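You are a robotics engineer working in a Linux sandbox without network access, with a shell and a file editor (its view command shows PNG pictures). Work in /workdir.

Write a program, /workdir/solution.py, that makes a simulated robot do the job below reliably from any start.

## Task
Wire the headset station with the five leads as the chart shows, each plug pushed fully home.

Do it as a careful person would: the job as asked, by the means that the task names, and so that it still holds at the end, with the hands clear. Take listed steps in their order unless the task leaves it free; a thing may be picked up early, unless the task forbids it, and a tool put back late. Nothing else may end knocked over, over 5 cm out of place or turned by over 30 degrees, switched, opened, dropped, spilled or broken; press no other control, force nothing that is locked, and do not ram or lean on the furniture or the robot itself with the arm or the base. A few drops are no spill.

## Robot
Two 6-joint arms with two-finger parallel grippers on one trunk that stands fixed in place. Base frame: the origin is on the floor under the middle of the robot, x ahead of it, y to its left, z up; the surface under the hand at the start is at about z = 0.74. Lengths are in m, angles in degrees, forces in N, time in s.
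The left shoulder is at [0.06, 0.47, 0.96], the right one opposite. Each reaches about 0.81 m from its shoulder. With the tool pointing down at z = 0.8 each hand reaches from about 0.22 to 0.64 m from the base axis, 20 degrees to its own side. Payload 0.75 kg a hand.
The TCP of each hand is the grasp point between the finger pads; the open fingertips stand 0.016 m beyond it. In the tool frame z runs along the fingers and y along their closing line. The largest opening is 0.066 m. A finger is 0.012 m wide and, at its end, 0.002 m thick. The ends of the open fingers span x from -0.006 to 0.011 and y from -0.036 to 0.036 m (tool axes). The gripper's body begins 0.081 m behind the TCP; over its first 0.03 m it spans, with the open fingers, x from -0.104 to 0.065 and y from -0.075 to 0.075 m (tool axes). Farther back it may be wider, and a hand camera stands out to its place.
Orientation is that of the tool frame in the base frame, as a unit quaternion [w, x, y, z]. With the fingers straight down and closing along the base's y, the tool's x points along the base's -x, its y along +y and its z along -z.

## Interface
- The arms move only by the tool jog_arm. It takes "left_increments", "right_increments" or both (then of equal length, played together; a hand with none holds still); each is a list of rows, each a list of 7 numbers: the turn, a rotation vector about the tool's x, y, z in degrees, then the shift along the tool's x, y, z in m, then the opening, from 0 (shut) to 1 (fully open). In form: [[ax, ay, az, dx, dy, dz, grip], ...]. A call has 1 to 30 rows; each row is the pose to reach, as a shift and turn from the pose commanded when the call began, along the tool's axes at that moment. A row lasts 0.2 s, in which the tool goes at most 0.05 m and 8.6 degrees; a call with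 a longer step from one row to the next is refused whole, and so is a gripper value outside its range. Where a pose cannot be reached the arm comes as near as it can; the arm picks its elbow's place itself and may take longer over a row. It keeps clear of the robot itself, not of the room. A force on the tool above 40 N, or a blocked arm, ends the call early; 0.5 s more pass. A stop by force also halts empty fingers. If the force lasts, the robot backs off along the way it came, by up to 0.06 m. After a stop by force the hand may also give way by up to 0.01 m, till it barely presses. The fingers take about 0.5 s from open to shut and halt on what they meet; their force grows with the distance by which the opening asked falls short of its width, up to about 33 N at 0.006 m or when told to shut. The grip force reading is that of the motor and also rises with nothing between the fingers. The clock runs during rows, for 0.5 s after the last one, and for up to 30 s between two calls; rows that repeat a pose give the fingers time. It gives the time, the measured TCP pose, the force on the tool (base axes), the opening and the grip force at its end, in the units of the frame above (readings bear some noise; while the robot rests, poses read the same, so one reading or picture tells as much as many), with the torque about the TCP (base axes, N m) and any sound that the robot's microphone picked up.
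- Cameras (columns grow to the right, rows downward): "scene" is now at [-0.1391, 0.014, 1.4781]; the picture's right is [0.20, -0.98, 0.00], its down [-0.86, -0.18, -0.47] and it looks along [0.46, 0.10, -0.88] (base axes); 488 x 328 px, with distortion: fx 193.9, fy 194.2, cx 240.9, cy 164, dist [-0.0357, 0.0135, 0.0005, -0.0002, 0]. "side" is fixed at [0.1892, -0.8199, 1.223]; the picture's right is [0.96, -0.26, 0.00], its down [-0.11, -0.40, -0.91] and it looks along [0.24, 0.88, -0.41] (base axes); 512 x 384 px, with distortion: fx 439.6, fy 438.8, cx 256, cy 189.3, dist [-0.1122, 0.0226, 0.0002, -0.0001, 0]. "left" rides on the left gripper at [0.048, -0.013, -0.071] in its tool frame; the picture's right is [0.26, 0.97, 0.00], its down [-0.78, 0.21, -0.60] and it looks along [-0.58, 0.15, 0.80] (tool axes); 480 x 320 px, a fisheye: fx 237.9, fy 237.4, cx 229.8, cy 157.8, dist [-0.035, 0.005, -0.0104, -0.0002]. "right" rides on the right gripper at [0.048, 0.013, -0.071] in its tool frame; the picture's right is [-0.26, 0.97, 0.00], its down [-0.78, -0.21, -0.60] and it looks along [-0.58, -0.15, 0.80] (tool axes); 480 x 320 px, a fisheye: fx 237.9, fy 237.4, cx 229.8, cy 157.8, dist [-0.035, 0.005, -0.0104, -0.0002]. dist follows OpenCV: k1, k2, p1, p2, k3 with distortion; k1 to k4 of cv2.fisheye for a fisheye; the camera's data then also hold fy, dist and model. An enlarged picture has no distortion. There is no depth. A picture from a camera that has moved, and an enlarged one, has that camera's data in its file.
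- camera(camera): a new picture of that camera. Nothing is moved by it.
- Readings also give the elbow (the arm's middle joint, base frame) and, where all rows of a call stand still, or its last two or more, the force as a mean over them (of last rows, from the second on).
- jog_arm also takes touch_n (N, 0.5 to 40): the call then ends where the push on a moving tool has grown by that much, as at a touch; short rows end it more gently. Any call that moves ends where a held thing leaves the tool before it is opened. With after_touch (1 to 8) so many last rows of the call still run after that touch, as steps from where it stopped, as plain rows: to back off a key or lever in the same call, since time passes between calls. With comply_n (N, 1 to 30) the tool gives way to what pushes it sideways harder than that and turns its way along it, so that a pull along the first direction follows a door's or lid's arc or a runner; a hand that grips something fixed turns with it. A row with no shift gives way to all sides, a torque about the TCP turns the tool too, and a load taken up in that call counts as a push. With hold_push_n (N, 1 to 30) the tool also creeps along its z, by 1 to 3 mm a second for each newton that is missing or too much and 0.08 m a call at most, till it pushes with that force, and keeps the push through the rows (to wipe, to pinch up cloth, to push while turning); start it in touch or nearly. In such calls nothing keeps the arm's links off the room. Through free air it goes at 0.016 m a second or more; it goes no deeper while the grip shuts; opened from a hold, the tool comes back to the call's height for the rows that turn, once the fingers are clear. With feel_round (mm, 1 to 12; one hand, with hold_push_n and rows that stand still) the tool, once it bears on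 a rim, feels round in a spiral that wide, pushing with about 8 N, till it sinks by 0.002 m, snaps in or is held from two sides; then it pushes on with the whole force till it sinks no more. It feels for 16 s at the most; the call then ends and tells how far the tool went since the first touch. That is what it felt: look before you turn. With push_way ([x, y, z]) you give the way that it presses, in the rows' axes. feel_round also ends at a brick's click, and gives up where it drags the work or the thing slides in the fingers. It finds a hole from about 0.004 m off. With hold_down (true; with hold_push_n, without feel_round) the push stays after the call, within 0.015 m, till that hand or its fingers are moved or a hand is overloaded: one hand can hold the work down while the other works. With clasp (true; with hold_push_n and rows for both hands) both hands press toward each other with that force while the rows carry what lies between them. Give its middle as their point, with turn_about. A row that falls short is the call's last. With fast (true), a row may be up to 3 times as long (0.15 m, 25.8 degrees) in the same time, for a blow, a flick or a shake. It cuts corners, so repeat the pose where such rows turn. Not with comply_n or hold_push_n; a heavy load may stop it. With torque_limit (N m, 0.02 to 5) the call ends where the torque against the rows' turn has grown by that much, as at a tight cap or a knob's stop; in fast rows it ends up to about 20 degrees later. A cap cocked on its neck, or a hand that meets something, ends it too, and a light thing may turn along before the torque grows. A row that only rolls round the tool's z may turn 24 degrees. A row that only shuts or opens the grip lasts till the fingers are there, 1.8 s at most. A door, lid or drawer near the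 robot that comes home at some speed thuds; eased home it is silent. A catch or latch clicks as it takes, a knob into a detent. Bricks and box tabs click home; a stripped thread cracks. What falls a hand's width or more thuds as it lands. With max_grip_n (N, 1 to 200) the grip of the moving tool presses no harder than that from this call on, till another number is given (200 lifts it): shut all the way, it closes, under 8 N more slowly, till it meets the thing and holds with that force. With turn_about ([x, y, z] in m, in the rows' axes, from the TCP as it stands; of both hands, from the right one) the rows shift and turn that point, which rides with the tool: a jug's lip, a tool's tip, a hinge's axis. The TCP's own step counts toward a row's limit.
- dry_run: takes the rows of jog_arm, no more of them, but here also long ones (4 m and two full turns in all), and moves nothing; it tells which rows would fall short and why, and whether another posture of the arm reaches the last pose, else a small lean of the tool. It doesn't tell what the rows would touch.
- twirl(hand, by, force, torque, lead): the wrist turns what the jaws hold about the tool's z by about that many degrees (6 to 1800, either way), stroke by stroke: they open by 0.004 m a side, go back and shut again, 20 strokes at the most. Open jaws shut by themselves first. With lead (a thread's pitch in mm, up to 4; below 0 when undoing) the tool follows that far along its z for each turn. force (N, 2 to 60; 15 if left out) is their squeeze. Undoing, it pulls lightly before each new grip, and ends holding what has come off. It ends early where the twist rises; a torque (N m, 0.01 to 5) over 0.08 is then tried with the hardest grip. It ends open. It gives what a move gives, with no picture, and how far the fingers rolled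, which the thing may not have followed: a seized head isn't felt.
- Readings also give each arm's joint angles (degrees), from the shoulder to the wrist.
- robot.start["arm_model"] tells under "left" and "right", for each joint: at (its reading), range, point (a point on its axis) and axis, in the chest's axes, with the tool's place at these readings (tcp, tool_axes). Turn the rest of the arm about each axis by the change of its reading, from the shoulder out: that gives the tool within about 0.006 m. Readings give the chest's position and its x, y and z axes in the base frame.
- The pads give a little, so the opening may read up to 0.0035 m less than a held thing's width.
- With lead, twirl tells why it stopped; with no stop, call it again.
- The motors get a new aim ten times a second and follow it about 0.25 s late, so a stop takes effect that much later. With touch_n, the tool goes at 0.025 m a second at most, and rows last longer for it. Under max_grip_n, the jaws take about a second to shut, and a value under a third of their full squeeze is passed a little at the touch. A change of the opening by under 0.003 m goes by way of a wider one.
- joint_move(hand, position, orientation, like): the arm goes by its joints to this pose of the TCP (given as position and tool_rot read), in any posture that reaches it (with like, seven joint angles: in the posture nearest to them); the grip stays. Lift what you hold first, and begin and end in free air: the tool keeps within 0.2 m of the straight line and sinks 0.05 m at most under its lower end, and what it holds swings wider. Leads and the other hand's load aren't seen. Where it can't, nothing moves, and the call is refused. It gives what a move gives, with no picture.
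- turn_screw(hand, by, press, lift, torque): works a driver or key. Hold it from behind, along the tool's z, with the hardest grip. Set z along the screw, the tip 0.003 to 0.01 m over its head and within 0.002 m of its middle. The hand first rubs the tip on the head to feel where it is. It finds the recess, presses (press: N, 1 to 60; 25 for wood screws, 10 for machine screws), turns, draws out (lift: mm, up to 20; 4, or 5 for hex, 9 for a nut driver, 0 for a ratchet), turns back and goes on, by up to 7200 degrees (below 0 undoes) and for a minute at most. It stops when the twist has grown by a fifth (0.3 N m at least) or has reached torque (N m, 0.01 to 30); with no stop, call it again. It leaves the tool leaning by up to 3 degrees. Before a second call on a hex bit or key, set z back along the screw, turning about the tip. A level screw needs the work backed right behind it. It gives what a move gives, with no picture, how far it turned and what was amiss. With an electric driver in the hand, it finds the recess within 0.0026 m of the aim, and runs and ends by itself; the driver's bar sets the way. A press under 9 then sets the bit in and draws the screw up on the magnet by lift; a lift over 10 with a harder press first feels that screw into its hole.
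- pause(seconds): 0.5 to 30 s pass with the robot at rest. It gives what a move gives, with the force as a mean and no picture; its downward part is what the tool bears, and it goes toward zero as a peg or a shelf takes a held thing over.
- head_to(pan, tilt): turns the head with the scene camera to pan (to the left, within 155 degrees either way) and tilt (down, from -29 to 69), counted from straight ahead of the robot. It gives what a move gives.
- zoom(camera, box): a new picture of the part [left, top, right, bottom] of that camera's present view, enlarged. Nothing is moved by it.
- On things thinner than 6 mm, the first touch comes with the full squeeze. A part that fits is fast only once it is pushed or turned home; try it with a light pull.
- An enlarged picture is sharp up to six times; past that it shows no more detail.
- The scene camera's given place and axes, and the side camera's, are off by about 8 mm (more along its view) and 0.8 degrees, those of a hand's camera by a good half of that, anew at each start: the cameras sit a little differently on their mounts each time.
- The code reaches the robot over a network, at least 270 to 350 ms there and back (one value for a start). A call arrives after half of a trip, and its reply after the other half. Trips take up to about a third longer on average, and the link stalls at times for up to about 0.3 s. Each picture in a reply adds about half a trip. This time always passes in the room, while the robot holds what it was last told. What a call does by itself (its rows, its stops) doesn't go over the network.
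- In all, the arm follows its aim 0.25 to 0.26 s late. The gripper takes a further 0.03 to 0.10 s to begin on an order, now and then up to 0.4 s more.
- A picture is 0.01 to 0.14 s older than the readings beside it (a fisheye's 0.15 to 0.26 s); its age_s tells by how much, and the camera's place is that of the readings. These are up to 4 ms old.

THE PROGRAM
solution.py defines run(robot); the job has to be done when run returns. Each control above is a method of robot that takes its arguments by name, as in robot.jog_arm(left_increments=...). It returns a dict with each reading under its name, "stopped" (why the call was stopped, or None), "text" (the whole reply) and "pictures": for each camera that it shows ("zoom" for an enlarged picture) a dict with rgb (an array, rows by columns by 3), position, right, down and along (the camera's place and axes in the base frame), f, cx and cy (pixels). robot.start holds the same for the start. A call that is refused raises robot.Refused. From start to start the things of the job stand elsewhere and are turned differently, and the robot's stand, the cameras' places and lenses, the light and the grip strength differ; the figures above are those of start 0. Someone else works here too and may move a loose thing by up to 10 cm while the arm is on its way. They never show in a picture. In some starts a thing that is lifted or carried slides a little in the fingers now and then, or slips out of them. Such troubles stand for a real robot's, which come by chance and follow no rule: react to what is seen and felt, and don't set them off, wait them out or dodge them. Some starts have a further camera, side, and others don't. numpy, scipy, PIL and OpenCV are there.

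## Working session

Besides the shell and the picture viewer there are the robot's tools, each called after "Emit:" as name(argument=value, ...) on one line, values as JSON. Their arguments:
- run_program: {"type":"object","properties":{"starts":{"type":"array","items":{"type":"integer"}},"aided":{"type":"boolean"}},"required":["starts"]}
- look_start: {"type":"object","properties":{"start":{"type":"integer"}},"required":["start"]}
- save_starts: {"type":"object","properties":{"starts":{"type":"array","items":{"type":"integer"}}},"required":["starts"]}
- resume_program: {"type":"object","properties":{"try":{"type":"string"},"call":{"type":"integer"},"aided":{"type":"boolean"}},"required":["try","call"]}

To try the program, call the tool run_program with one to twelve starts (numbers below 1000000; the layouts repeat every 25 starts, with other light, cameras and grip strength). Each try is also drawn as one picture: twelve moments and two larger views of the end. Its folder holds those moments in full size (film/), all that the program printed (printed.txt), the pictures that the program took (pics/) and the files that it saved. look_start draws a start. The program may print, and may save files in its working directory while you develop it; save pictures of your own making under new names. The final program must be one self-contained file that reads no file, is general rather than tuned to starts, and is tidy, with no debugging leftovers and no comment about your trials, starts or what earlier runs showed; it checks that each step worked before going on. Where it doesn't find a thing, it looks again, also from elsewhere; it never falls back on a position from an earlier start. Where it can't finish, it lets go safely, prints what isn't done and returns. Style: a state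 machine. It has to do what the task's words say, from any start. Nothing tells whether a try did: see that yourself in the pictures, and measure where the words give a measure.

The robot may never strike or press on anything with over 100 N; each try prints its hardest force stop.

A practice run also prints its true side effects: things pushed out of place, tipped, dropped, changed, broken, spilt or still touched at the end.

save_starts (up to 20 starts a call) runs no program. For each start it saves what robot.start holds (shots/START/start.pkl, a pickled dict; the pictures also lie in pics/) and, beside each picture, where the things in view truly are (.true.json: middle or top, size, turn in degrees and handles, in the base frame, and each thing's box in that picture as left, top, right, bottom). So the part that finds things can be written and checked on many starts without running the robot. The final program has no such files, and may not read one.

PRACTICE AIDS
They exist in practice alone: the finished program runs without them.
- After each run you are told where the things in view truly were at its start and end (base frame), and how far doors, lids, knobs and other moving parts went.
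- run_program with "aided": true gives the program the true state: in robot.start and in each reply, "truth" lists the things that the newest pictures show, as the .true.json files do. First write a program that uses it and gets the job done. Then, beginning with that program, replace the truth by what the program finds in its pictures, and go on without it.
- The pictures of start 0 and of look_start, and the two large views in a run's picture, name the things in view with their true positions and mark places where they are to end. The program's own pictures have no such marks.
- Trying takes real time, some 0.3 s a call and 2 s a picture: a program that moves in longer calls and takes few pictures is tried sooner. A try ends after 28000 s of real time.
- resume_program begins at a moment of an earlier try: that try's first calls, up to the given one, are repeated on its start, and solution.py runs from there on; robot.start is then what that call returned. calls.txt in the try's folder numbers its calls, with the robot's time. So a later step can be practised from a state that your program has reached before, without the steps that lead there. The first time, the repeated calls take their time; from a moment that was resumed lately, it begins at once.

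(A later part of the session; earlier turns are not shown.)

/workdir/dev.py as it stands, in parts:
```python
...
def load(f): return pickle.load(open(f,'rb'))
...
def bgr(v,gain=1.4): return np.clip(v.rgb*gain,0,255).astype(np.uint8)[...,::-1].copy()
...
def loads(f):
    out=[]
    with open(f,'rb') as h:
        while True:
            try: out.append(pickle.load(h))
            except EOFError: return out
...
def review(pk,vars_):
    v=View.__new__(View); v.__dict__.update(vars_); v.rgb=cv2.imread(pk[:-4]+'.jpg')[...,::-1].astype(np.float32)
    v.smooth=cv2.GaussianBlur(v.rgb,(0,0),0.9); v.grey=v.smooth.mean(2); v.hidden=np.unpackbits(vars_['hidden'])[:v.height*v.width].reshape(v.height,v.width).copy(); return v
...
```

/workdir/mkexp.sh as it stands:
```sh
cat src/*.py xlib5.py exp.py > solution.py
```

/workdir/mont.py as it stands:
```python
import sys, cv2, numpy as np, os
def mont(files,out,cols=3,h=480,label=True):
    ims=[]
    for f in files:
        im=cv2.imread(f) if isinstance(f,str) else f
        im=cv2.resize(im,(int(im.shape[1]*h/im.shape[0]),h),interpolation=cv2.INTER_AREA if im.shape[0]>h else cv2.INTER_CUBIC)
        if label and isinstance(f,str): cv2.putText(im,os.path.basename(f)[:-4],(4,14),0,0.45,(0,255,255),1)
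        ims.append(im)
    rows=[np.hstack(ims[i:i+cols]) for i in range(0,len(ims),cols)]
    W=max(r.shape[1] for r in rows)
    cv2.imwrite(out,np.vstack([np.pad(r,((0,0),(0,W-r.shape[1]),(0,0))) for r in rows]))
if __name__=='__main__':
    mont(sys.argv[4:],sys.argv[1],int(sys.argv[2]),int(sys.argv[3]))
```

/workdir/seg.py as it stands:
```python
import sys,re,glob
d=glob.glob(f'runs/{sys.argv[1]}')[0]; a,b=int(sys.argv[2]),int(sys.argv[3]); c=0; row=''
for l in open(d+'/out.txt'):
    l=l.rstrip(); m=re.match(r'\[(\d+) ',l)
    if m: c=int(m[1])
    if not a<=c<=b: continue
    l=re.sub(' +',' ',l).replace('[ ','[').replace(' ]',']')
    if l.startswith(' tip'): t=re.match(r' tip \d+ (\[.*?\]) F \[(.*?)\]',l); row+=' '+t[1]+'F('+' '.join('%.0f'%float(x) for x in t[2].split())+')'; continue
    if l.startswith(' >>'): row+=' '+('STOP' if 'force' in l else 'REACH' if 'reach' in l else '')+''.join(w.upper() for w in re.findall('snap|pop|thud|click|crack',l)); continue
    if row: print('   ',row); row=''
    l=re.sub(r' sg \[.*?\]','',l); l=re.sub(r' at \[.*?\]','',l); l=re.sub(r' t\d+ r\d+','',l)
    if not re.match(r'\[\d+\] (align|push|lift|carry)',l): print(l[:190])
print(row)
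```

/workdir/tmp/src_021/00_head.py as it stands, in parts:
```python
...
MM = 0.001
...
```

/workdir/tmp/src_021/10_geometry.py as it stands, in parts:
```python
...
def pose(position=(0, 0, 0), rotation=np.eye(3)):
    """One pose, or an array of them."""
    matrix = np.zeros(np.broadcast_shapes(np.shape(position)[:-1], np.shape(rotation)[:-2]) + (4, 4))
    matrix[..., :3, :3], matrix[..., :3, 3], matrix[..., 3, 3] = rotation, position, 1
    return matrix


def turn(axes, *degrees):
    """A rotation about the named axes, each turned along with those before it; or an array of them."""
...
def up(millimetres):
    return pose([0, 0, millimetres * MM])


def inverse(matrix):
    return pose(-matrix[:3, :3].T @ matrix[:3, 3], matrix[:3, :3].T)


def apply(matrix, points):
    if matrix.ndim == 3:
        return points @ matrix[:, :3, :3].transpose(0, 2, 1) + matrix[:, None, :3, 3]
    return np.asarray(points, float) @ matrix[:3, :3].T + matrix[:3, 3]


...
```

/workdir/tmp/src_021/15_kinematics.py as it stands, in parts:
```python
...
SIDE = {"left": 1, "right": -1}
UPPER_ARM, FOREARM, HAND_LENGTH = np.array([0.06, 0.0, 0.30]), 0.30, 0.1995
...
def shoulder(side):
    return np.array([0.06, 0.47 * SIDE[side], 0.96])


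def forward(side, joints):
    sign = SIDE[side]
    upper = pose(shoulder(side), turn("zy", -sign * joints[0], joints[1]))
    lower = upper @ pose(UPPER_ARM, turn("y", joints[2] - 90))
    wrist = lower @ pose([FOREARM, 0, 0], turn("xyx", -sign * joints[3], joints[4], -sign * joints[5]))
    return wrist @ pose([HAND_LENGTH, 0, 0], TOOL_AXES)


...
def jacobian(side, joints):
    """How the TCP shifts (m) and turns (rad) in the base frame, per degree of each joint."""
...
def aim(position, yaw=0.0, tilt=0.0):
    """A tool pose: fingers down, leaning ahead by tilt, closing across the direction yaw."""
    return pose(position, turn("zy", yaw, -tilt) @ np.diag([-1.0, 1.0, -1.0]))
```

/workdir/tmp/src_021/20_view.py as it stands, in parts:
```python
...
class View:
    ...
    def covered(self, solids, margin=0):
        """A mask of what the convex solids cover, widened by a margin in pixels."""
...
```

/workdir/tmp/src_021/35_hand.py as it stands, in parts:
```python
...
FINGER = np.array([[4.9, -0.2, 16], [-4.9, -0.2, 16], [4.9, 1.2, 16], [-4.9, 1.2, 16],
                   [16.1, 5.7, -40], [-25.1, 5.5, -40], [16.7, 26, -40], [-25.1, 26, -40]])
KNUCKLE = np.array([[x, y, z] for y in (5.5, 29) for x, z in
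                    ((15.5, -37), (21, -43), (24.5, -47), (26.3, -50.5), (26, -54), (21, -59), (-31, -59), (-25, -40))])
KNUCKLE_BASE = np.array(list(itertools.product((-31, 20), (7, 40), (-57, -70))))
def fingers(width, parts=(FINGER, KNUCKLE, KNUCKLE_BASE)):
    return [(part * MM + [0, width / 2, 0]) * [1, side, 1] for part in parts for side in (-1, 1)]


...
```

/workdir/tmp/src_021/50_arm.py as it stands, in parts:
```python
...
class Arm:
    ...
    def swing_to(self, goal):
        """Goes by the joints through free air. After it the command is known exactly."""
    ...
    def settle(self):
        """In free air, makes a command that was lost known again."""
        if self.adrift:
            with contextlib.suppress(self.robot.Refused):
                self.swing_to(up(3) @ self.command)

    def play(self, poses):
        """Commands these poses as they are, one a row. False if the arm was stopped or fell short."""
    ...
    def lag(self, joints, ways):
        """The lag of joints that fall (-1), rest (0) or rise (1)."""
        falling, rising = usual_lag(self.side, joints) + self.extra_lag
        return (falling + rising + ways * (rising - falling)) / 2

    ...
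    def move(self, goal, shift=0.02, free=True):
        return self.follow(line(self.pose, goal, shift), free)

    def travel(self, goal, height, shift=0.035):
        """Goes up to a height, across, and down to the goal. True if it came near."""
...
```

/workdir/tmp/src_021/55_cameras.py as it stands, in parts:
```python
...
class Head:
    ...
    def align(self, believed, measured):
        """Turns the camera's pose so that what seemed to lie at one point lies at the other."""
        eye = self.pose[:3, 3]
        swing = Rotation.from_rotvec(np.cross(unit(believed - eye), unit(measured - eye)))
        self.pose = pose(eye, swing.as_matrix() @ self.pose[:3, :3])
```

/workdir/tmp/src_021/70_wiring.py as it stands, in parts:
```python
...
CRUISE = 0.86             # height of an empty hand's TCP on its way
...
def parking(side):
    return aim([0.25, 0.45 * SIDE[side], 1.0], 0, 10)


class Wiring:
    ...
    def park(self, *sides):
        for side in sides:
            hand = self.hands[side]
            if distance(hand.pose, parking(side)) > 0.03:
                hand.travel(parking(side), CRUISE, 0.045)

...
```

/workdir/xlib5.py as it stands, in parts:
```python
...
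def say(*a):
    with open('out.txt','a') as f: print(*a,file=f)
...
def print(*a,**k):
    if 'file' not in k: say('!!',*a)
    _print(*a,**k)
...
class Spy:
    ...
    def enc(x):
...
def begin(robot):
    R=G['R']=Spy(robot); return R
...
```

```bash
cd /workdir && cat > tmp/stiff4.py <<'EOF'
import sys; sys.path.insert(0,'/workdir')
from dev import *
def levers(side,q):
    sign=SIDE[side]; upper=pose(shoulder(side),turn("zy",-sign*q[0],q[1])); lower=upper@pose(UPPER_ARM,turn("y",q[2]-90))
    wr=lower@pose([FOREARM,0,0],turn("xyx",-sign*q[3],q[4],-sign*q[5]))
    r=turn('z',-sign*q[0])[:,0]
    return np.array([upper[:3,2]@r,upper[:3,0]@r,lower[:3,0]@r,wr[:3,0]@r])
for d in sorted(glob.glob(sys.argv[1])):
  M=loads(d+'/moves.pkl')
  for side in SIDE:
   best=[]
   for L,damp in ((1e3,0),(1,0),(0.3,0),(0.1,0),(0.3,0.03),(1,0.03),(1,0.1),(0.1,0.02),(3,0.05),(10,0.05),(1,0.05)):
    A=[];b=[];adrift=False
    for m in M:
        if m['side']!=side: continue
        if not m['ok']: adrift=True; continue
        if m['tag'] in('sight_socket','survey'): adrift=False
        if adrift: continue
        J=jacobian(side,m['q'])*180/np.pi; dev=np.radians(m['cmd']-m['q'])
        W=np.diag([1,1,1,1/L,1/L,1/L]); Jw=W@J
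        if L>100: P=np.linalg.pinv(J[:3].T)
        else: P=(W@np.linalg.solve(Jw@Jw.T+damp**2*np.eye(6),Jw))[:3]
        lv=levers(side,m['q'])
        A.append(np.column_stack([-P*dev,np.outer(P[:,1],lv),np.outer(P[:,2],lv[2:]),P[:,4]*lv[3],P])); b.append(m['F'])
    A=np.vstack(A); b=np.concatenate(b); w=np.ones(len(b))
    for _ in range(10):
        a=np.linalg.lstsq(A*w[:,None],b*w,rcond=None)[0]; res=b-A@a; s=1.48*np.median(abs(res)); w=1/np.sqrt(1+(res/(2*s))**2)
    best.append((s,L,damp,a[:6],b.std()))
   best.sort(key=lambda x:x[0]); print(d[5:],side,*['%.2f L%g d%g %s /%.1f'%(x[0],x[1],x[2],np.round(x[3]),x[4]) for x in best[:2]])
EOF
python3 tmp/stiff4.py 'runs/021*'; grep -n "force" runs/021_start5/printed.txt | head; python3 - <<'EOF'
import pickle
s=pickle.load(open('/workdir/runs/021_start5/s/start.pkl','rb'))
print(s['text'][-1500:])
EOF
```

```text
021_start0 left 1.85 L10 d0.05 [ 80.  71. 182.  62.  81. -41.] /3.9 1.89 L1000 d0 [192.  49. 320. 237. 227.   0.] /3.9
021_start0 right 1.89 L10 d0.05 [113.  40. 194.  62.  74. -61.] /3.9 1.92 L1 d0 [ 69.  38. 110.  54. -48. -39.] /3.9
021_start3 left 1.87 L10 d0.05 [ 66.  77. 178.  11.  75. -37.] /3.3 1.93 L1000 d0 [ 79.  60. 274.  71. 148.   0.] /3.3
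021_start3 right 1.96 L1 d0.03 [ 19. 147. 103. -64. -70.   8.] /3.9 1.97 L0.3 d0.03 [ 18. 147. 103. -64. -70.   8.] /3.9
021_start5 left 2.24 L1 d0.1 [ 52.  74. 153. -38. -22. -32.] /4.9 2.27 L10 d0.05 [ 66.  61. 155. -24.  52. -81.] /4.9
021_start5 right 2.52 L1000 d0 [ 95.  51. 277. 210. 177.   0.] /5.0 2.75 L10 d0.05 [ 82.  51. 134. -12.  75. -85.] /5.0
021_start6 left 2.17 L0.1 d0 [  35.   25.   -2. -124.   -9.  -10.] /3.7 2.17 L0.3 d0 [  35.   25.   -2. -124.   -9.  -10.] /3.7
021_start6 right 2.07 L1000 d0 [ 61.  48. 151. 175.  99.   0.] /3.5 2.21 L10 d0.05 [ 78.  50.  95. 114.  86. -67.] /3.5
clock: 0.0
left_position: [0.3164, 0.1594, 1.0755]
left_tool_rot: [-0.004, 0.001, 1.0, 0.004]
left_wrist_force: [-0.9, -0.7, 0.6]
left_moment: [0.01, -0.01, 0.01]
left_width: 0.0659
left_grasp_force: 0.0
left_joint angles: [50.4, 9.2, 0.0, 75.3, 0.1, 96.3, 50.3]
left_elbow: [0.1281, 0.3879, 1.2472]
right_position: [0.3348, -0.1147, 0.9902]
right_tool_rot: [-0.004, -0.001, 1.0, -0.005]
right_wrist_force: [-0.2, 0.0, -0.5]
right_moment: [-0.01, -0.04, -0.01]
right_width: 0.0659
right_grasp_force: 0.1
right_joint angles: [52.3, 18.9, 0.0, 77.7, 0.0, 84.2, 52.2]
right_elbow: [0.1539, -0.3481, 1.2241]
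chest position: [-0.0001, -0.0003, 0.96]
chest axes: [[1.0, 0.0, 0.0], [0.0, 1.0, 0.0], [0.0, 0.0, 1.0]]
head pan, tilt: [-4.6, 63.3]
```

```bash
cd /workdir && cat > exp.py <<'EOF'
def run(robot):
    R=begin(robot); W=Wiring(R); K=np.array([180,300,250,45,110,10.])
    rng=np.random.default_rng(0)
    for side,hand in W.hands.items():
        R.tag='go'; hand.swing_to(parking(side)); hand.opening=0
        hand.travel(aim([0.42,0.5*SIDE[side],0.775],0,15),CRUISE)
        hand.move(aim([0.42,0.5*SIDE[side],0.753],0,15),0.003,False)
        R.tag='press'
        for F in [(0,0,-8),(0,0,-16),(0,0,-24),(0,0,-8),(0,0,-28),(0,0,-16)]+[(rng.uniform(-.5,.5)*z,rng.uniform(-.4,.4)*z,-z) for z in rng.uniform(8,27,26)]+[(0,0,-4)]:
            q=hand.joints; J=jacobian(side,q)*180/np.pi; F=np.array(F,float); lever=hand.reading[:3,2]*0.016
            dq=np.degrees(J.T@np.concatenate([F,np.cross(lever,F)])/K)
            ok=hand.play([forward(side,q+hand.lag(q,0)+dq)]*4)
            say(side,F,np.array(R.last[side+'_wrist_force']),hand.pose[:3,3]/MM,hand.joints-q)
            if not ok: break
        R.tag='go'; hand.move(up(60)@hand.pose); hand.settle(); W.park(side)
EOF
sh mkexp.sh
```

```text
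(no output)
```

Emit:
run_program(starts=[3,5], aided=true)

```text
start 3: the program ran to its end; ended at 140 s after 76 calls; force stops 0; side effects: none; picture: runs/022_start3/film.png
truly, at the start (base frame, m): white lead middle [0.266, 0.097, 0.743]; white plug middle [0.356, 0.147, 0.744], turned -75.0 degrees; white plug middle [0.372, 0.101, 0.745], turned -75.0 degrees; red lead middle [0.295, -0.215, 0.743]; red plug middle [0.387, -0.164, 0.746], turned -74.0 degrees; red plug middle [0.4, -0.21, 0.746], turned -74.0 degrees; black lead middle [0.344, 0.247, 0.743]; black plug middle [0.454, 0.202, 0.745], turned -124.0 degrees; black plug middle [0.427, 0.162, 0.745], turned -124.0 degrees; blue lead middle [0.358, 0.359, 0.743]; blue plug middle [0.463, 0.347, 0.745], turned -110.0 degrees; blue plug middle [0.447, 0.302, 0.745], turned -110.0 degrees; yellow lead middle [0.306, 0.036, 0.745]; yellow plug middle [0.408, 0.01, 0.746], turned -118.0 degrees; yellow plug middle [0.385, -0.033, 0.746], turned -118.0 degrees; wiring chart middle [0.728, 0.001, 0.873], turned -82.0 degrees
truly, at the end (base frame, m): white lead middle [0.266, 0.097, 0.743]; white plug middle [0.356, 0.147, 0.744], turned -75.0 degrees; white plug middle [0.372, 0.101, 0.745], turned -75.0 degrees; red lead middle [0.295, -0.215, 0.743]; red plug middle [0.387, -0.164, 0.746], turned -74.0 degrees; red plug middle [0.4, -0.21, 0.746], turned -74.0 degrees; black lead middle [0.344, 0.247, 0.743]; black plug middle [0.454, 0.202, 0.745], turned -124.0 degrees; black plug middle [0.427, 0.162, 0.745], turned -124.0 degrees; blue lead middle [0.358, 0.359, 0.743]; blue plug middle [0.463, 0.347, 0.745], turned -110.0 degrees; blue plug middle [0.447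, 0.302, 0.745], turned -110.0 degrees; yellow lead middle [0.306, 0.036, 0.745]; yellow plug middle [0.408, 0.01, 0.746], turned -118.0 degrees; yellow plug middle [0.385, -0.033, 0.746], turned -118.0 degrees

start 5: the program ran to its end; ended at 143 s after 76 calls; force stops 0; side effects: none; picture: runs/022_start5/film.png
truly, at the start (base frame, m): white lead middle [0.36, 0.039, 0.743]; white plug middle [0.456, 0.004, 0.744], turned -123.0 degrees; white plug middle [0.433, -0.038, 0.745], turned -123.0 degrees; red lead middle [0.351, -0.204, 0.743]; red plug middle [0.454, -0.22, 0.746], turned -112.0 degrees; red plug middle [0.436, -0.265, 0.746], turned -112.0 degrees; black lead middle [0.334, 0.175, 0.743]; black plug middle [0.452, 0.16, 0.745], turned -109.0 degrees; black plug middle [0.437, 0.115, 0.745], turned -109.0 degrees; blue lead middle [0.352, 0.281, 0.743]; blue plug middle [0.446, 0.329, 0.745], turned -76.0 degrees; blue plug middle [0.457, 0.282, 0.745], turned -76.0 degrees; yellow lead middle [0.258, -0.071, 0.743]; yellow plug middle [0.36, -0.045, 0.746], turned -89.0 degrees; yellow plug middle [0.361, -0.093, 0.746], turned -89.0 degrees
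truly, at the end (base frame, m): white lead middle [0.36, 0.039, 0.743]; white plug middle [0.456, 0.004, 0.744], turned -123.0 degrees; white plug middle [0.433, -0.038, 0.745], turned -123.0 degrees; red lead middle [0.351, -0.204, 0.743]; red plug middle [0.454, -0.22, 0.746], turned -112.0 degrees; red plug middle [0.436, -0.265, 0.746], turned -112.0 degrees; black lead middle [0.334, 0.175, 0.743]; black plug middle [0.452, 0.16, 0.745], turned -109.0 degrees; black plug middle [0.437, 0.115, 0.745], turned -109.0 degrees; blue lead middle [0.352, 0.281, 0.743]; blue plug middle [0.446, 0.329, 0.745], turned -76.0 degrees; blue plug middle [0.457, 0.282, 0.745], turned -76.0 degrees; yellow lead middle [0.258, -0.071, 0.743]; yellow plug middle [0.36, -0.045, 0.746], turned -89.0 degrees; yellow plug middle [0.361, -0.093, 0.746], turned -89.0 degrees
```

```bash
cd /workdir && head -36 runs/022_start3/out.txt; cat > tmp/stiff5.py <<'EOF'
import sys; sys.path.insert(0,'/workdir')
from dev import *
for d in sorted(glob.glob('runs/022*')):
  M=loads(d+'/moves.pkl')
  for side in SIDE:
    m=[m for m in M if m['side']==side and m['tag']=='press' and m['ok']]
    D=np.array([np.radians(x['cmd']-x['q']) for x in m]); T=np.array([-(jacobian(side,x['q'])*180/np.pi).T@np.concatenate([x['F'],x['M']]) for x in m])
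    out=[]
    for j in range(6):
        a=np.polyfit(D[:,j],T[:,j],1); b=np.polyfit(T[:,j],D[:,j],1); out.append('%4.0f/%4.0f(%.2f/%.2f)'%(a[0],1/b[0],(T[:,j]-np.polyval(a,D[:,j])).std(),T[:,j].std()))
    print(d[5:],side[0],len(m),*out)
EOF
python3 tmp/stiff5.py
```

```text
left [ 0.  0. -8.] [-1.9 -0.3 10.3] [420.2 498.8 757.9] [-0.  -0.1  0.   0.1  0.1 -0.1]
left [  0.   0. -16.] [ 5.4 -0.1 13.2] [420.1 498.9 758. ] [-0.1 -0.   0.   0.6 -0.  -0.6]
left [  0.   0. -24.] [ 8.3  1.4 17. ] [420.1 498.9 758. ] [ 0.1 -0.   0.  -0.8 -0.1  0.9]
left [ 0.  0. -8.] [-1.6  0.   7.5] [420.1 498.8 758. ] [-0.   0.   0.   0.2  0.  -0.2]
left [  0.   0. -28.] [ 6.1  2.6 15.5] [420.  498.8 758.1] [ 0.1 -0.   0.  -0.7  0.   0.9]
left [  0.   0. -16.] [6.9 2.9 9.6] [420.  498.8 758.1] [-0.1  0.   0.   0.7  0.  -0.7]
left [ 10.    7.7 -20.1] [-8.9 -3.1 10. ] [420.4 499.3 758.1] [-0.   0.  -0.  -0.2 -0.1  0.4]
left [  2.4   1.6 -13.1] [-1.5 -0.2  8.6] [420.9 499.7 758.2] [-0.   0.  -0.  -0.  -0.1 -0.1]
left [ 1.7 -0.8 -8.8] [1.2 2.2 7.4] [420.9 499.7 758.2] [ 0.1 -0.  -0.  -0.6  0.   0.9]
left [-3.   1.5 -8.3] [10.1  1.1  7.6] [420.8 499.8 758.2] [-0.  -0.   0.   0.3 -0.1 -0.4]
left [  0.6  -3.6 -23.5] [ 9.3  4.1 14.9] [420.8 499.8 758.2] [-0.1 -0.   0.1  0.6 -0.1 -0.6]
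left [ -0.4   7.9 -25.3] [ 5.  -6.1 11.4] [420.7 499.9 758.2] [-0. -0.  0. -0.  0.  0.]
left [  8.5  -2.2 -19.5] [-7.5  1.4 13.2] [420.8 499.9 758.1] [ 0.1  0.  -0.  -0.4 -0.   0.7]
left [  1.6  -3.1 -21.9] [ 1.9  2.6 17.7] [420.8 500.  758.1] [-0.1  0.   0.   0.4  0.  -0.4]
left [  1.7  -2.4 -18.3] [ 5.6  1.1 12.7] [420.7 500.  758.2] [-0.  -0.   0.   0.3  0.  -0.4]
left [ -2.8   8.  -25.8] [ 8.3 -6.9 12.4] [420.6 500.1 758.2] [-0.1 -0.   0.   0.3  0.  -0.3]
left [ -6.4   2.3 -23.5] [19.5 -0.6 13.8] [420.3 500.1 758.3] [-0.1 -0.1  0.1  0.4 -0.  -0.6]
left [-3.3  2.1 -8.1] [ 1.7 -3.   5.7] [420.1 500.1 758.3] [-0.1 -0.  -0.   0.8  0.1 -1. ]
left [  7.   -5.1 -24.3] [-5.5  4.7 15. ] [420.2 500.2 758.2] [ 0.   0.  -0.  -0.2 -0.   0.6]
left [ 3.3 -3.1 -8.6] [-7.4  0.8  8.9] [420.2 500.2 758.1] [ 0.1  0.  -0.  -0.7  0.   0.8]
left [ -3.6  -6.1 -21.9] [10.8  6.2 15.6] [420.1 500.2 758.2] [ 0.1 -0.1  0.  -0.7 -0.   0.7]
left [ -0.6   2.7 -11.3] [ 4.1 -0.8  8.8] [420.1 500.2 758.2] [-0.   0.   0.   0.4 -0.   0. ]
left [ -6.6  -8.7 -24.4] [19.6  9.7 14.3] [418.5 499.5 758.2] [ 0.2 -0.1  0.2 -0.7  0.   0.8]
left [ -1.7  -4.4 -18.3] [ 9.7  4.7 12.2] [418.3 499.3 758.2] [-0.1 -0.   0.1  0.9 -0.1 -1.2]
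left [ -5.6   0.9 -13.7] [14.8  1.  11.8] [418.3 499.4 758.1] [-0.1  0.   0.1  1.1 -0.1 -1.3]
left [ -3.2   2.2 -16. ] [ 5.  -1.4 10.5] [418.3 499.4 758.2] [-0.  -0.   0.   0.1  0.  -0.2]
left [-2.6  3.  -8.5] [ 5.  -2.7  8.8] [418.3 499.4 758.1] [-0.   0.   0.   0.3 -0.1 -0.2]
left [ -1.4  -3.3 -10.4] [1.1 2.8 7.6] [418.3 499.4 758.1] [-0.   0.   0.   0.2 -0.  -0.3]
left [  2.7   7.1 -20.7] [-2.7 -5.8 12.8] [418.3 499.5 758. ] [-0.1  0.   0.   1.   0.  -0.9]
left [ -1.2   7.4 -20.3] [ 6.2 -4.4 14.9] [418.3 499.6 758. ] [ 0.1 -0.  -0.  -0.7 -0.   1. ]
left [ -0.   -1.2 -19.7] [ 7.2  2.2 14.4] [418.3 499.5 758.1] [ 0.  -0.   0.1 -0.2 -0.1  0.1]
left [  1.8   6.1 -15.3] [-3.  -6.1 12.5] [418.3 499.6 758. ] [-0.1  0.   0.   0.9 -0.  -0.8]
left [ 0.  0. -4.] [-4.4 -1.2  6.4] [418.3 499.6 758.1] [ 0.  -0.   0.  -0.2 -0.   0.2]
right [ 0.  0. -8.] [-1.5  0.3 10.3] [ 420.6 -500.1  757.9] [ 0.  -0.1  0.  -0.1  0.1  0. ]
right [  0.   0. -16.] [ 5.3  1.1 13. ] [ 420.5 -500.2  758. ] [-0.1 -0.  -0.   0.4  0.1 -0.3]
right [  0.   0. -24.] [ 5.2 -1.2 13. ] [ 420.5 -500.2  758. ] [-0.  -0.   0.   0.2 -0.  -0.3]
022_start3 l 33  147/ 173(0.48/1.26)  216/ 270(0.91/2.05)  412/ 468(1.19/3.45)    6/  43(0.17/0.18)  177/ 184(0.27/1.40)    5/   9(0.05/0.08)
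022_start3 r 33  131/ 158(0.46/1.12)  242/ 284(0.96/2.49)  353/ 368(0.89/4.52)    1/ 371(0.19/0.19)  171/ 175(0.30/2.00)    3/  11(0.06/0.08)
022_start5 l 33  126/ 153(0.45/1.07)  229/ 278(0.91/2.16)  377/ 463(1.35/3.14)   -1/-923(0.19/0.19)  159/ 173(0.35/1.24)    4/  14(0.07/0.08)
022_start5 r 33  151/ 197(0.54/1.12)  251/ 316(1.20/2.65)  391/ 420(1.25/4.73)   13/  24(0.12/0.18)  173/ 181(0.42/2.01)    0/ 501(0.04/0.04)
```

```bash
cd /workdir && python3 mont.py tmp/m.png 4 400 runs/021_start0/v/11[0-3]*align.jpg runs/021_start0/v/11[0-3]*_o.jpg; ls runs/021_start0/v | sed -n '/^10[6-9]\|^11[0-5]/p' | tr '\n' ' '; python3 seg.py 021_start0 360 400
```

```text
106_s_survey.jpg 106_s_survey.pkl 107_l_sight_socket.jpg 107_l_sight_socket.pkl 107_l_sight_socket_o.jpg 108_l_sight_plug.jpg 108_l_sight_plug.pkl 108_l_sight_plug_o.jpg 109_l_grasp.jpg 109_l_grasp.pkl 109_l_grasp_o.jpg 110_l_align.jpg 110_l_align.pkl 110_l_align_o.jpg 111_l_align.jpg 111_l_align.pkl 111_l_align_o.jpg 112_l_align.jpg 112_l_align.pkl 112_l_align_o.jpg 113_l_align.jpg 113_l_align.pkl 113_l_align_o.jpg 114_l_align.jpg 114_l_align.pkl 114_l_align_o.jpg 115_l_align.jpg 115_l_align.pkl 115_l_align_o.jpg [362] put_down
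 move 364 r err [0.7 -1.7 -0.4] [0.2 0.1 0.] F [-3.4 -5.2 -1.6] w 10.4
 move 365 r err [0.9 0. -1.1] [0.1 -0.2 0.1] F [7.7 15. 0.] w 10.4
 move 367 r err [0.6 0.9 0.8] [0.1 -0.2 0.1] F [7.3 12. -0.3] w 19.6
[367] survey
[370] choose
 loose red barrel(316 35 48 0.98) barrel(316 -150 -54 0.99)
 loose blue USB-A(359 385 36 0.99) USB-A(365 351 -12 1.00)
 order ('red', 'blue')
[370] sight_socket red lead, power supply DC Hold(side='left', tilt=21, back=0.55) cost 0.32 spot None lying [325.7 45.9 745.9] 48
 face 100 power supply DC 1.00 347 d [4.3 -1.4 1.2 -0.5 -0.7 0.2]
[372] sight_plug
 lying 101 OK barrel 0.94 [333.2 44.5 747.3 0. 0. 47.5] true red plug d[4.1 -0.6 1.3] yaw -3 tilt 90 | barrel:0.98>0.00 barrel:0.94>0.94
[374] grasp red lead, power supply DC Hold(side='left', tilt=21, back=0.55) cost 0.68 spot None lying [333.2 44.5 747.3] 48
 move 375 l err [0.6 -0.2 2.9] [0.2 0. -0.2] F [-4.1 10.5 -0.3] w 37.8
 lying 102 OK barrel 0.87 [332.6 44.4 748.6 0. 0. 47.8] true red plug d[3.5 -0.7 2.6] yaw -3 tilt 90 | barrel:0.94>0.87 barrel:0.86>0.87
 gaps [[10.9, 0.34], [10.9, 0.0]]
 move 377 l err [-0.3 -0.2 -1.] [-0.1 -0.2 0.] F [-0.6 1.2 -1.4] w 21.9
 move 378 l err [-0.1 1. 0.2] [-0.1 0.1 0.1] F [0.5 -3.9 -0.4] w 21.7
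 face 103 power supply DC 0.00 0 d [-0. -0. -0. 0. 0. 0.]
 face 103 power supply DC 0.18 12 d [-1.4 11.8 7. -0. -0. 0.]
 held 103 barrel 1.00 82 d [0.3 0. 0.1 0. -1.5 -0.] OK
 face 104 power supply DC 0.00 0 d [0. 0. -0. 0. 0. 0.]
 face 104 power supply DC 0.28 19 d [0.9 10.2 8.5 -0. -0. -0.]
     [-1.6 2.3 2.]F(-2 3 -1) [-2.2 0.9 0.]F(5 -5 -2) [2.5 1.9 1.1]F(-4 1 2) [4.3 2.2 0.8]F(-10 6 2) SNAP
[393] release
[396] survey
[399] choose
 loose red barrel(371 28 -108 0.96)
 loose blue USB-A(359 385 36 0.99) USB-A(365 351 -12 1.00)
 order ('red', 'blue')
[399] sight_socket red lead, link unit DC Hold(side='left', tilt=27, back=0.75) cost 0.60 spot None lying [365.9 13.9 745.9] -108
 face 107 link unit DC 1.00 191 d [-0.7 -9.4 -2. 0.6 -0.3 -0.7]
```

View /workdir/tmp/m.png

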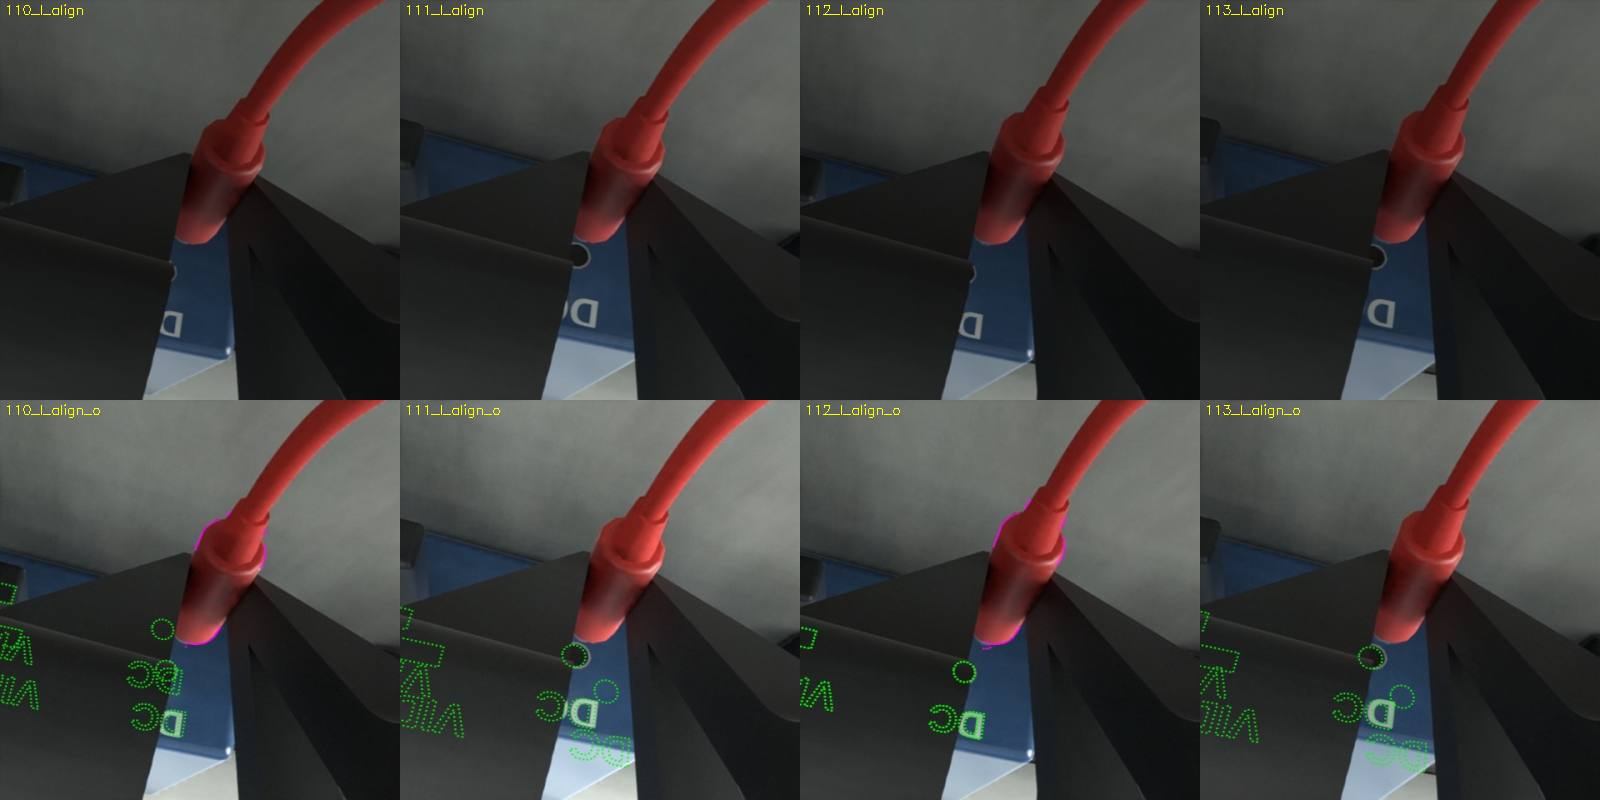

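```bash
cd /workdir && cat > tmp/v.py <<'EOF'
import sys; sys.path.insert(0,'/workdir')
from dev import *
ims=[]
for pat in ['021_start0/v/110','021_start0/v/111','021_start0/v/104','021_start0/v/02[0-9]','021_start3/v/08[0-9]','021_start5/v/09[0-9]','021_start6/v/1[45][0-9]']:
  n=0
  for f in sorted(glob.glob(f'runs/{pat}*align.pkl')):
    name,v,args,truth=loads(f)[0]; view=review(f,v); im=bgr(view,2.2)
    c,_=cv2.findContours(view.hidden,cv2.RETR_LIST,cv2.CHAIN_APPROX_NONE); cv2.drawContours(im,c,-1,(0,255,255),1)
    cv2.putText(im,f[5:22],(4,14),0,0.5,(0,255,255),1); ims.append(im); n+=1
    if n>=(2 if '02[' in pat else 1): break
ims=(ims+[0*ims[0]]*8)[:8]
cv2.imwrite('tmp/m.png',np.vstack([np.hstack(ims[:4]),np.hstack(ims[4:])]))
EOF
python3 tmp/v.py; grep mount runs/021*/out.txt
```

```text
runs/021_start0/out.txt:     mount [-6.  -3.4 -0.5]
runs/021_start0/out.txt:     mount [-2.6 -1.9  6. ]
runs/021_start3/out.txt:     mount [-3.6  3.8  7. ]
runs/021_start3/out.txt:     mount [-9.7 -1.   3.3]
runs/021_start5/out.txt:     mount [-4.   4.5  5.9]
runs/021_start5/out.txt:     mount [-6.5  2.6  1.9]
runs/021_start6/out.txt:     mount [-1.6  1.5  2. ]
runs/021_start6/out.txt:     mount [-6.9 -6.6  3.6]
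```

View /workdir/tmp/m.png

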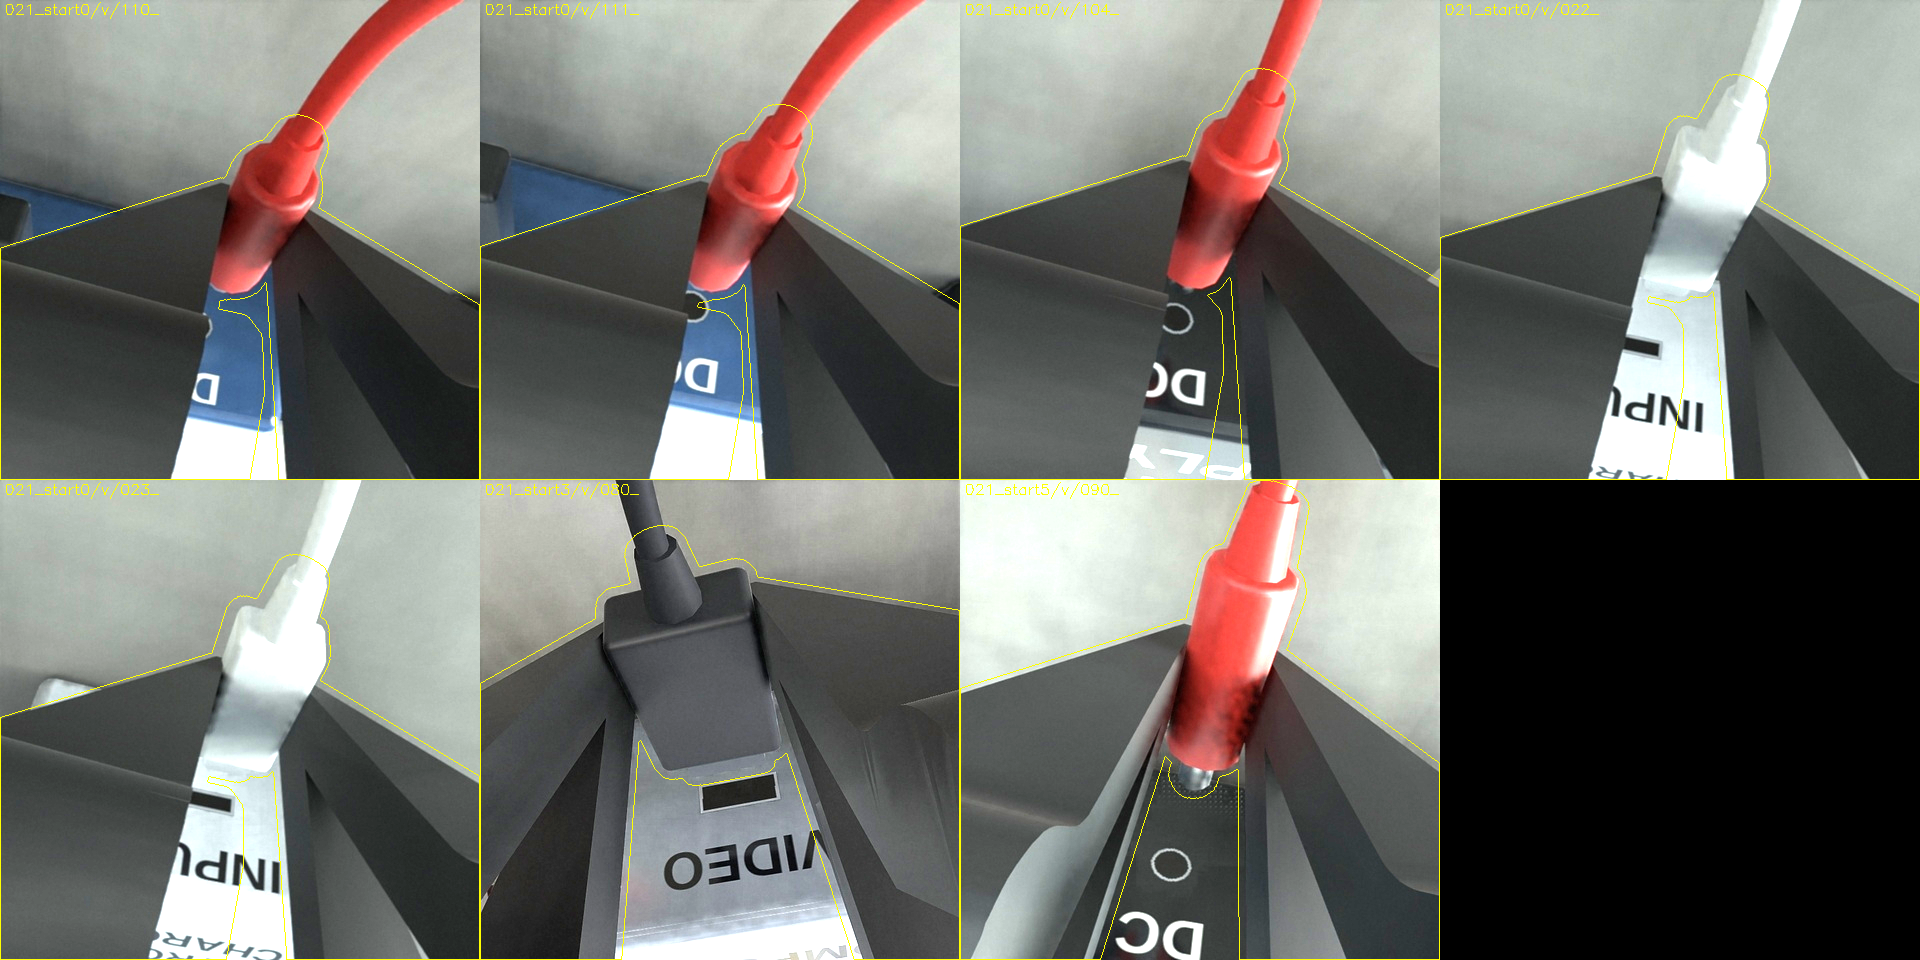

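```bash
cd /workdir && cat > tmp/v.py <<'EOF'
import sys; sys.path.insert(0,'/workdir')
from dev import *
ims=[]
for run,side in (('021_start0','l'),('021_start5','r'),('021_start3','r'),('021_start6','l')):
  S=sorted(glob.glob(f'runs/{run}/s/[0-9]*.pkl'),key=lambda f:int(f.split('/')[-1][:-4])); snaps=[load(f) for f in S]
  def get(enc,key): return dict((k,v) for k,v in enc[2])[key]
  L=[]
  for f in sorted(glob.glob(f'runs/{run}/v/*_{side}_align.pkl')):
    n=int(f.split('/')[-1][:3]); s=max((s for s in snaps if s['n']<n),key=lambda s:s['calls']); H=s['H']['left' if side=='l' else 'right']
    L.append((get(H,'width'),f,get(H,'mount')))
  L.sort(key=lambda x:x[0])
  for w,f,mount in (L[1],L[len(L)//2]):
    name,v,args,truth=loads(f)[0]; view=review(f,v); im=bgr(view,2.6)
    for y,col in ((5.5,(0,255,255)),(7.5,(0,255,0))):
        K=KNUCKLE.copy(); K[K[:,1]<10,1]=y
        m=view.covered([apply(inverse(mount),p) for p in fingers(w,(FINGER,K,KNUCKLE_BASE))],0)
        c,_=cv2.findContours(m,cv2.RETR_LIST,cv2.CHAIN_APPROX_NONE); cv2.drawContours(im,c,-1,col,1)
    cv2.putText(im,f[5:22]+' %.1f '%(w/MM)+str(mount[:3,3]/MM),(4,14),0,0.5,(0,255,255),1); ims.append(im)
cv2.imwrite('tmp/m.png',np.vstack([np.hstack(ims[:4]),np.hstack(ims[4:])]))
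EOF
python3 tmp/v.py
```

```text
(no output)
```

View /workdir/tmp/m.png

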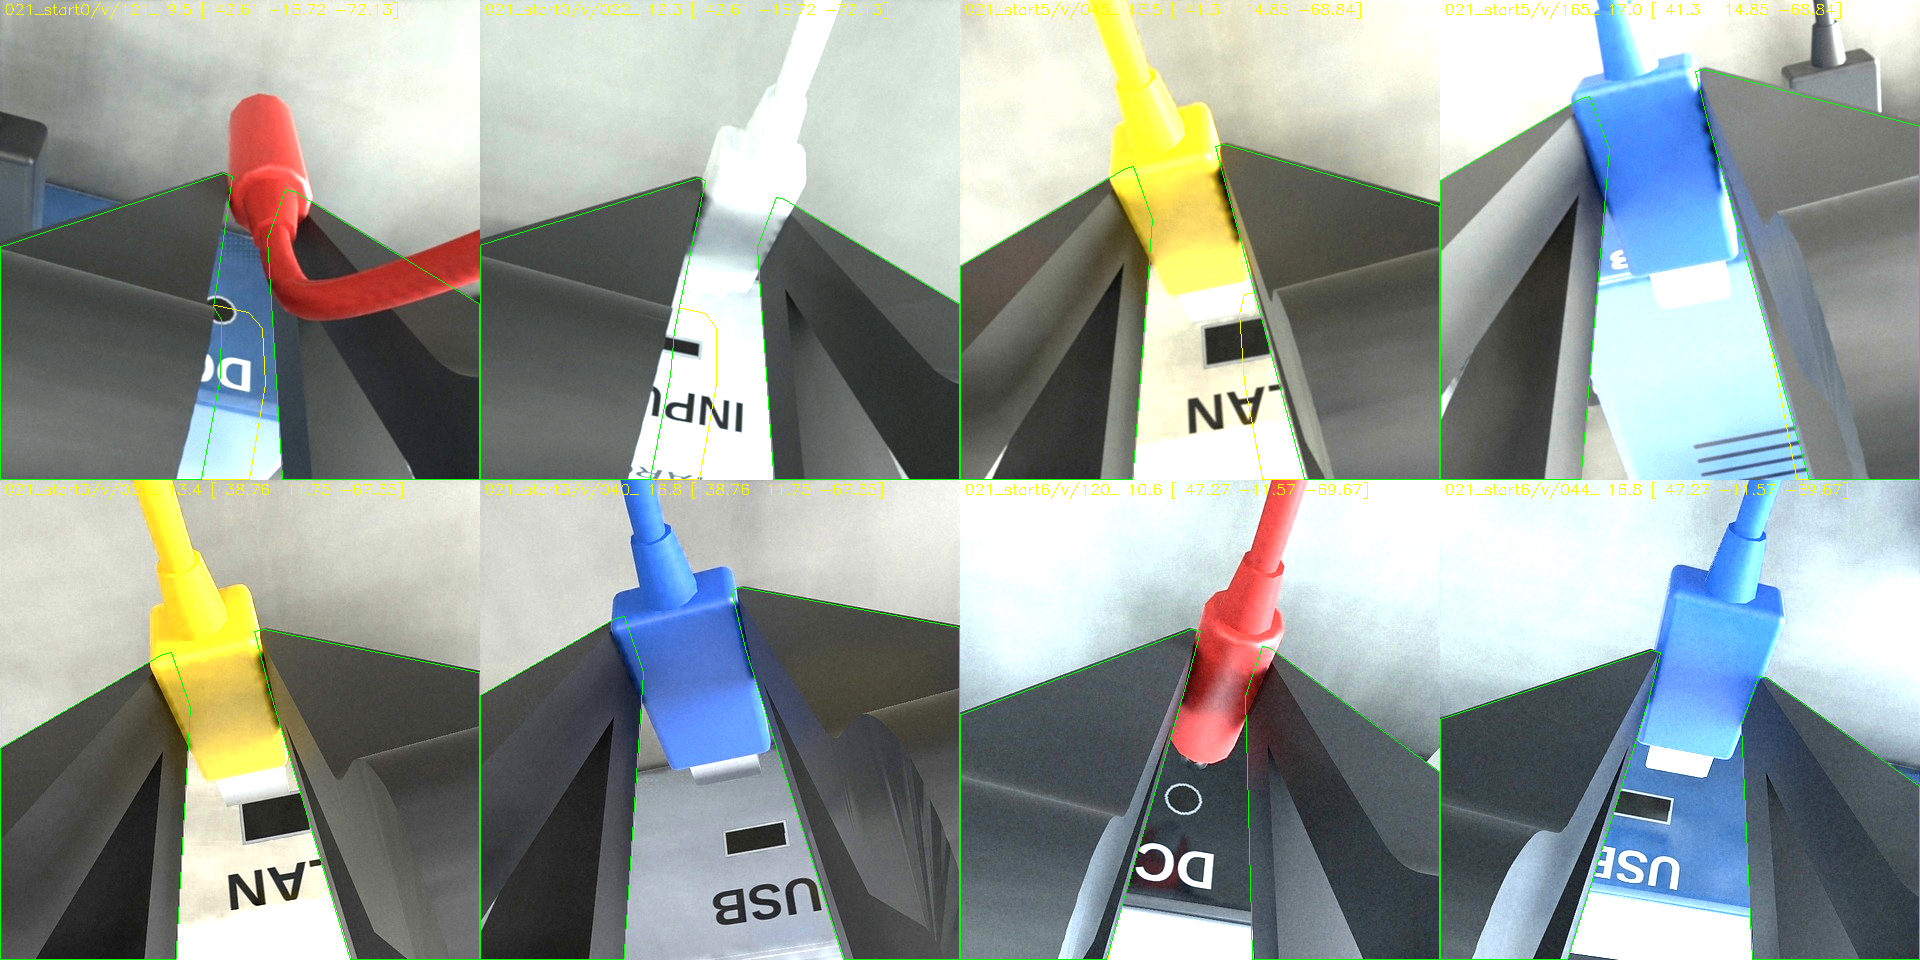

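```bash
cd /workdir && grep -h "     gap " runs/021*/out.txt | awk '{print $2,$3,$4,$5,$NF}' | column -c 200; python3 mont.py tmp/m.png 4 480 runs/021_start3/v/101*_o.jpg runs/021_start3/v/102*t.jpg runs/021_start5/v/174*_o.jpg runs/021_start6/v/128*_o.jpg runs/021_start6/v/129*t.jpg $(ls runs/021_start0/v/*inspect_o.jpg | head -1) $(ls runs/021_start0/v/*inspect_o.jpg | head -2 | tail -1) $(ls runs/021_start0/v/*inspect_o.jpg | head -5 | tail -1)
```

```text
bash: column: command not found
```

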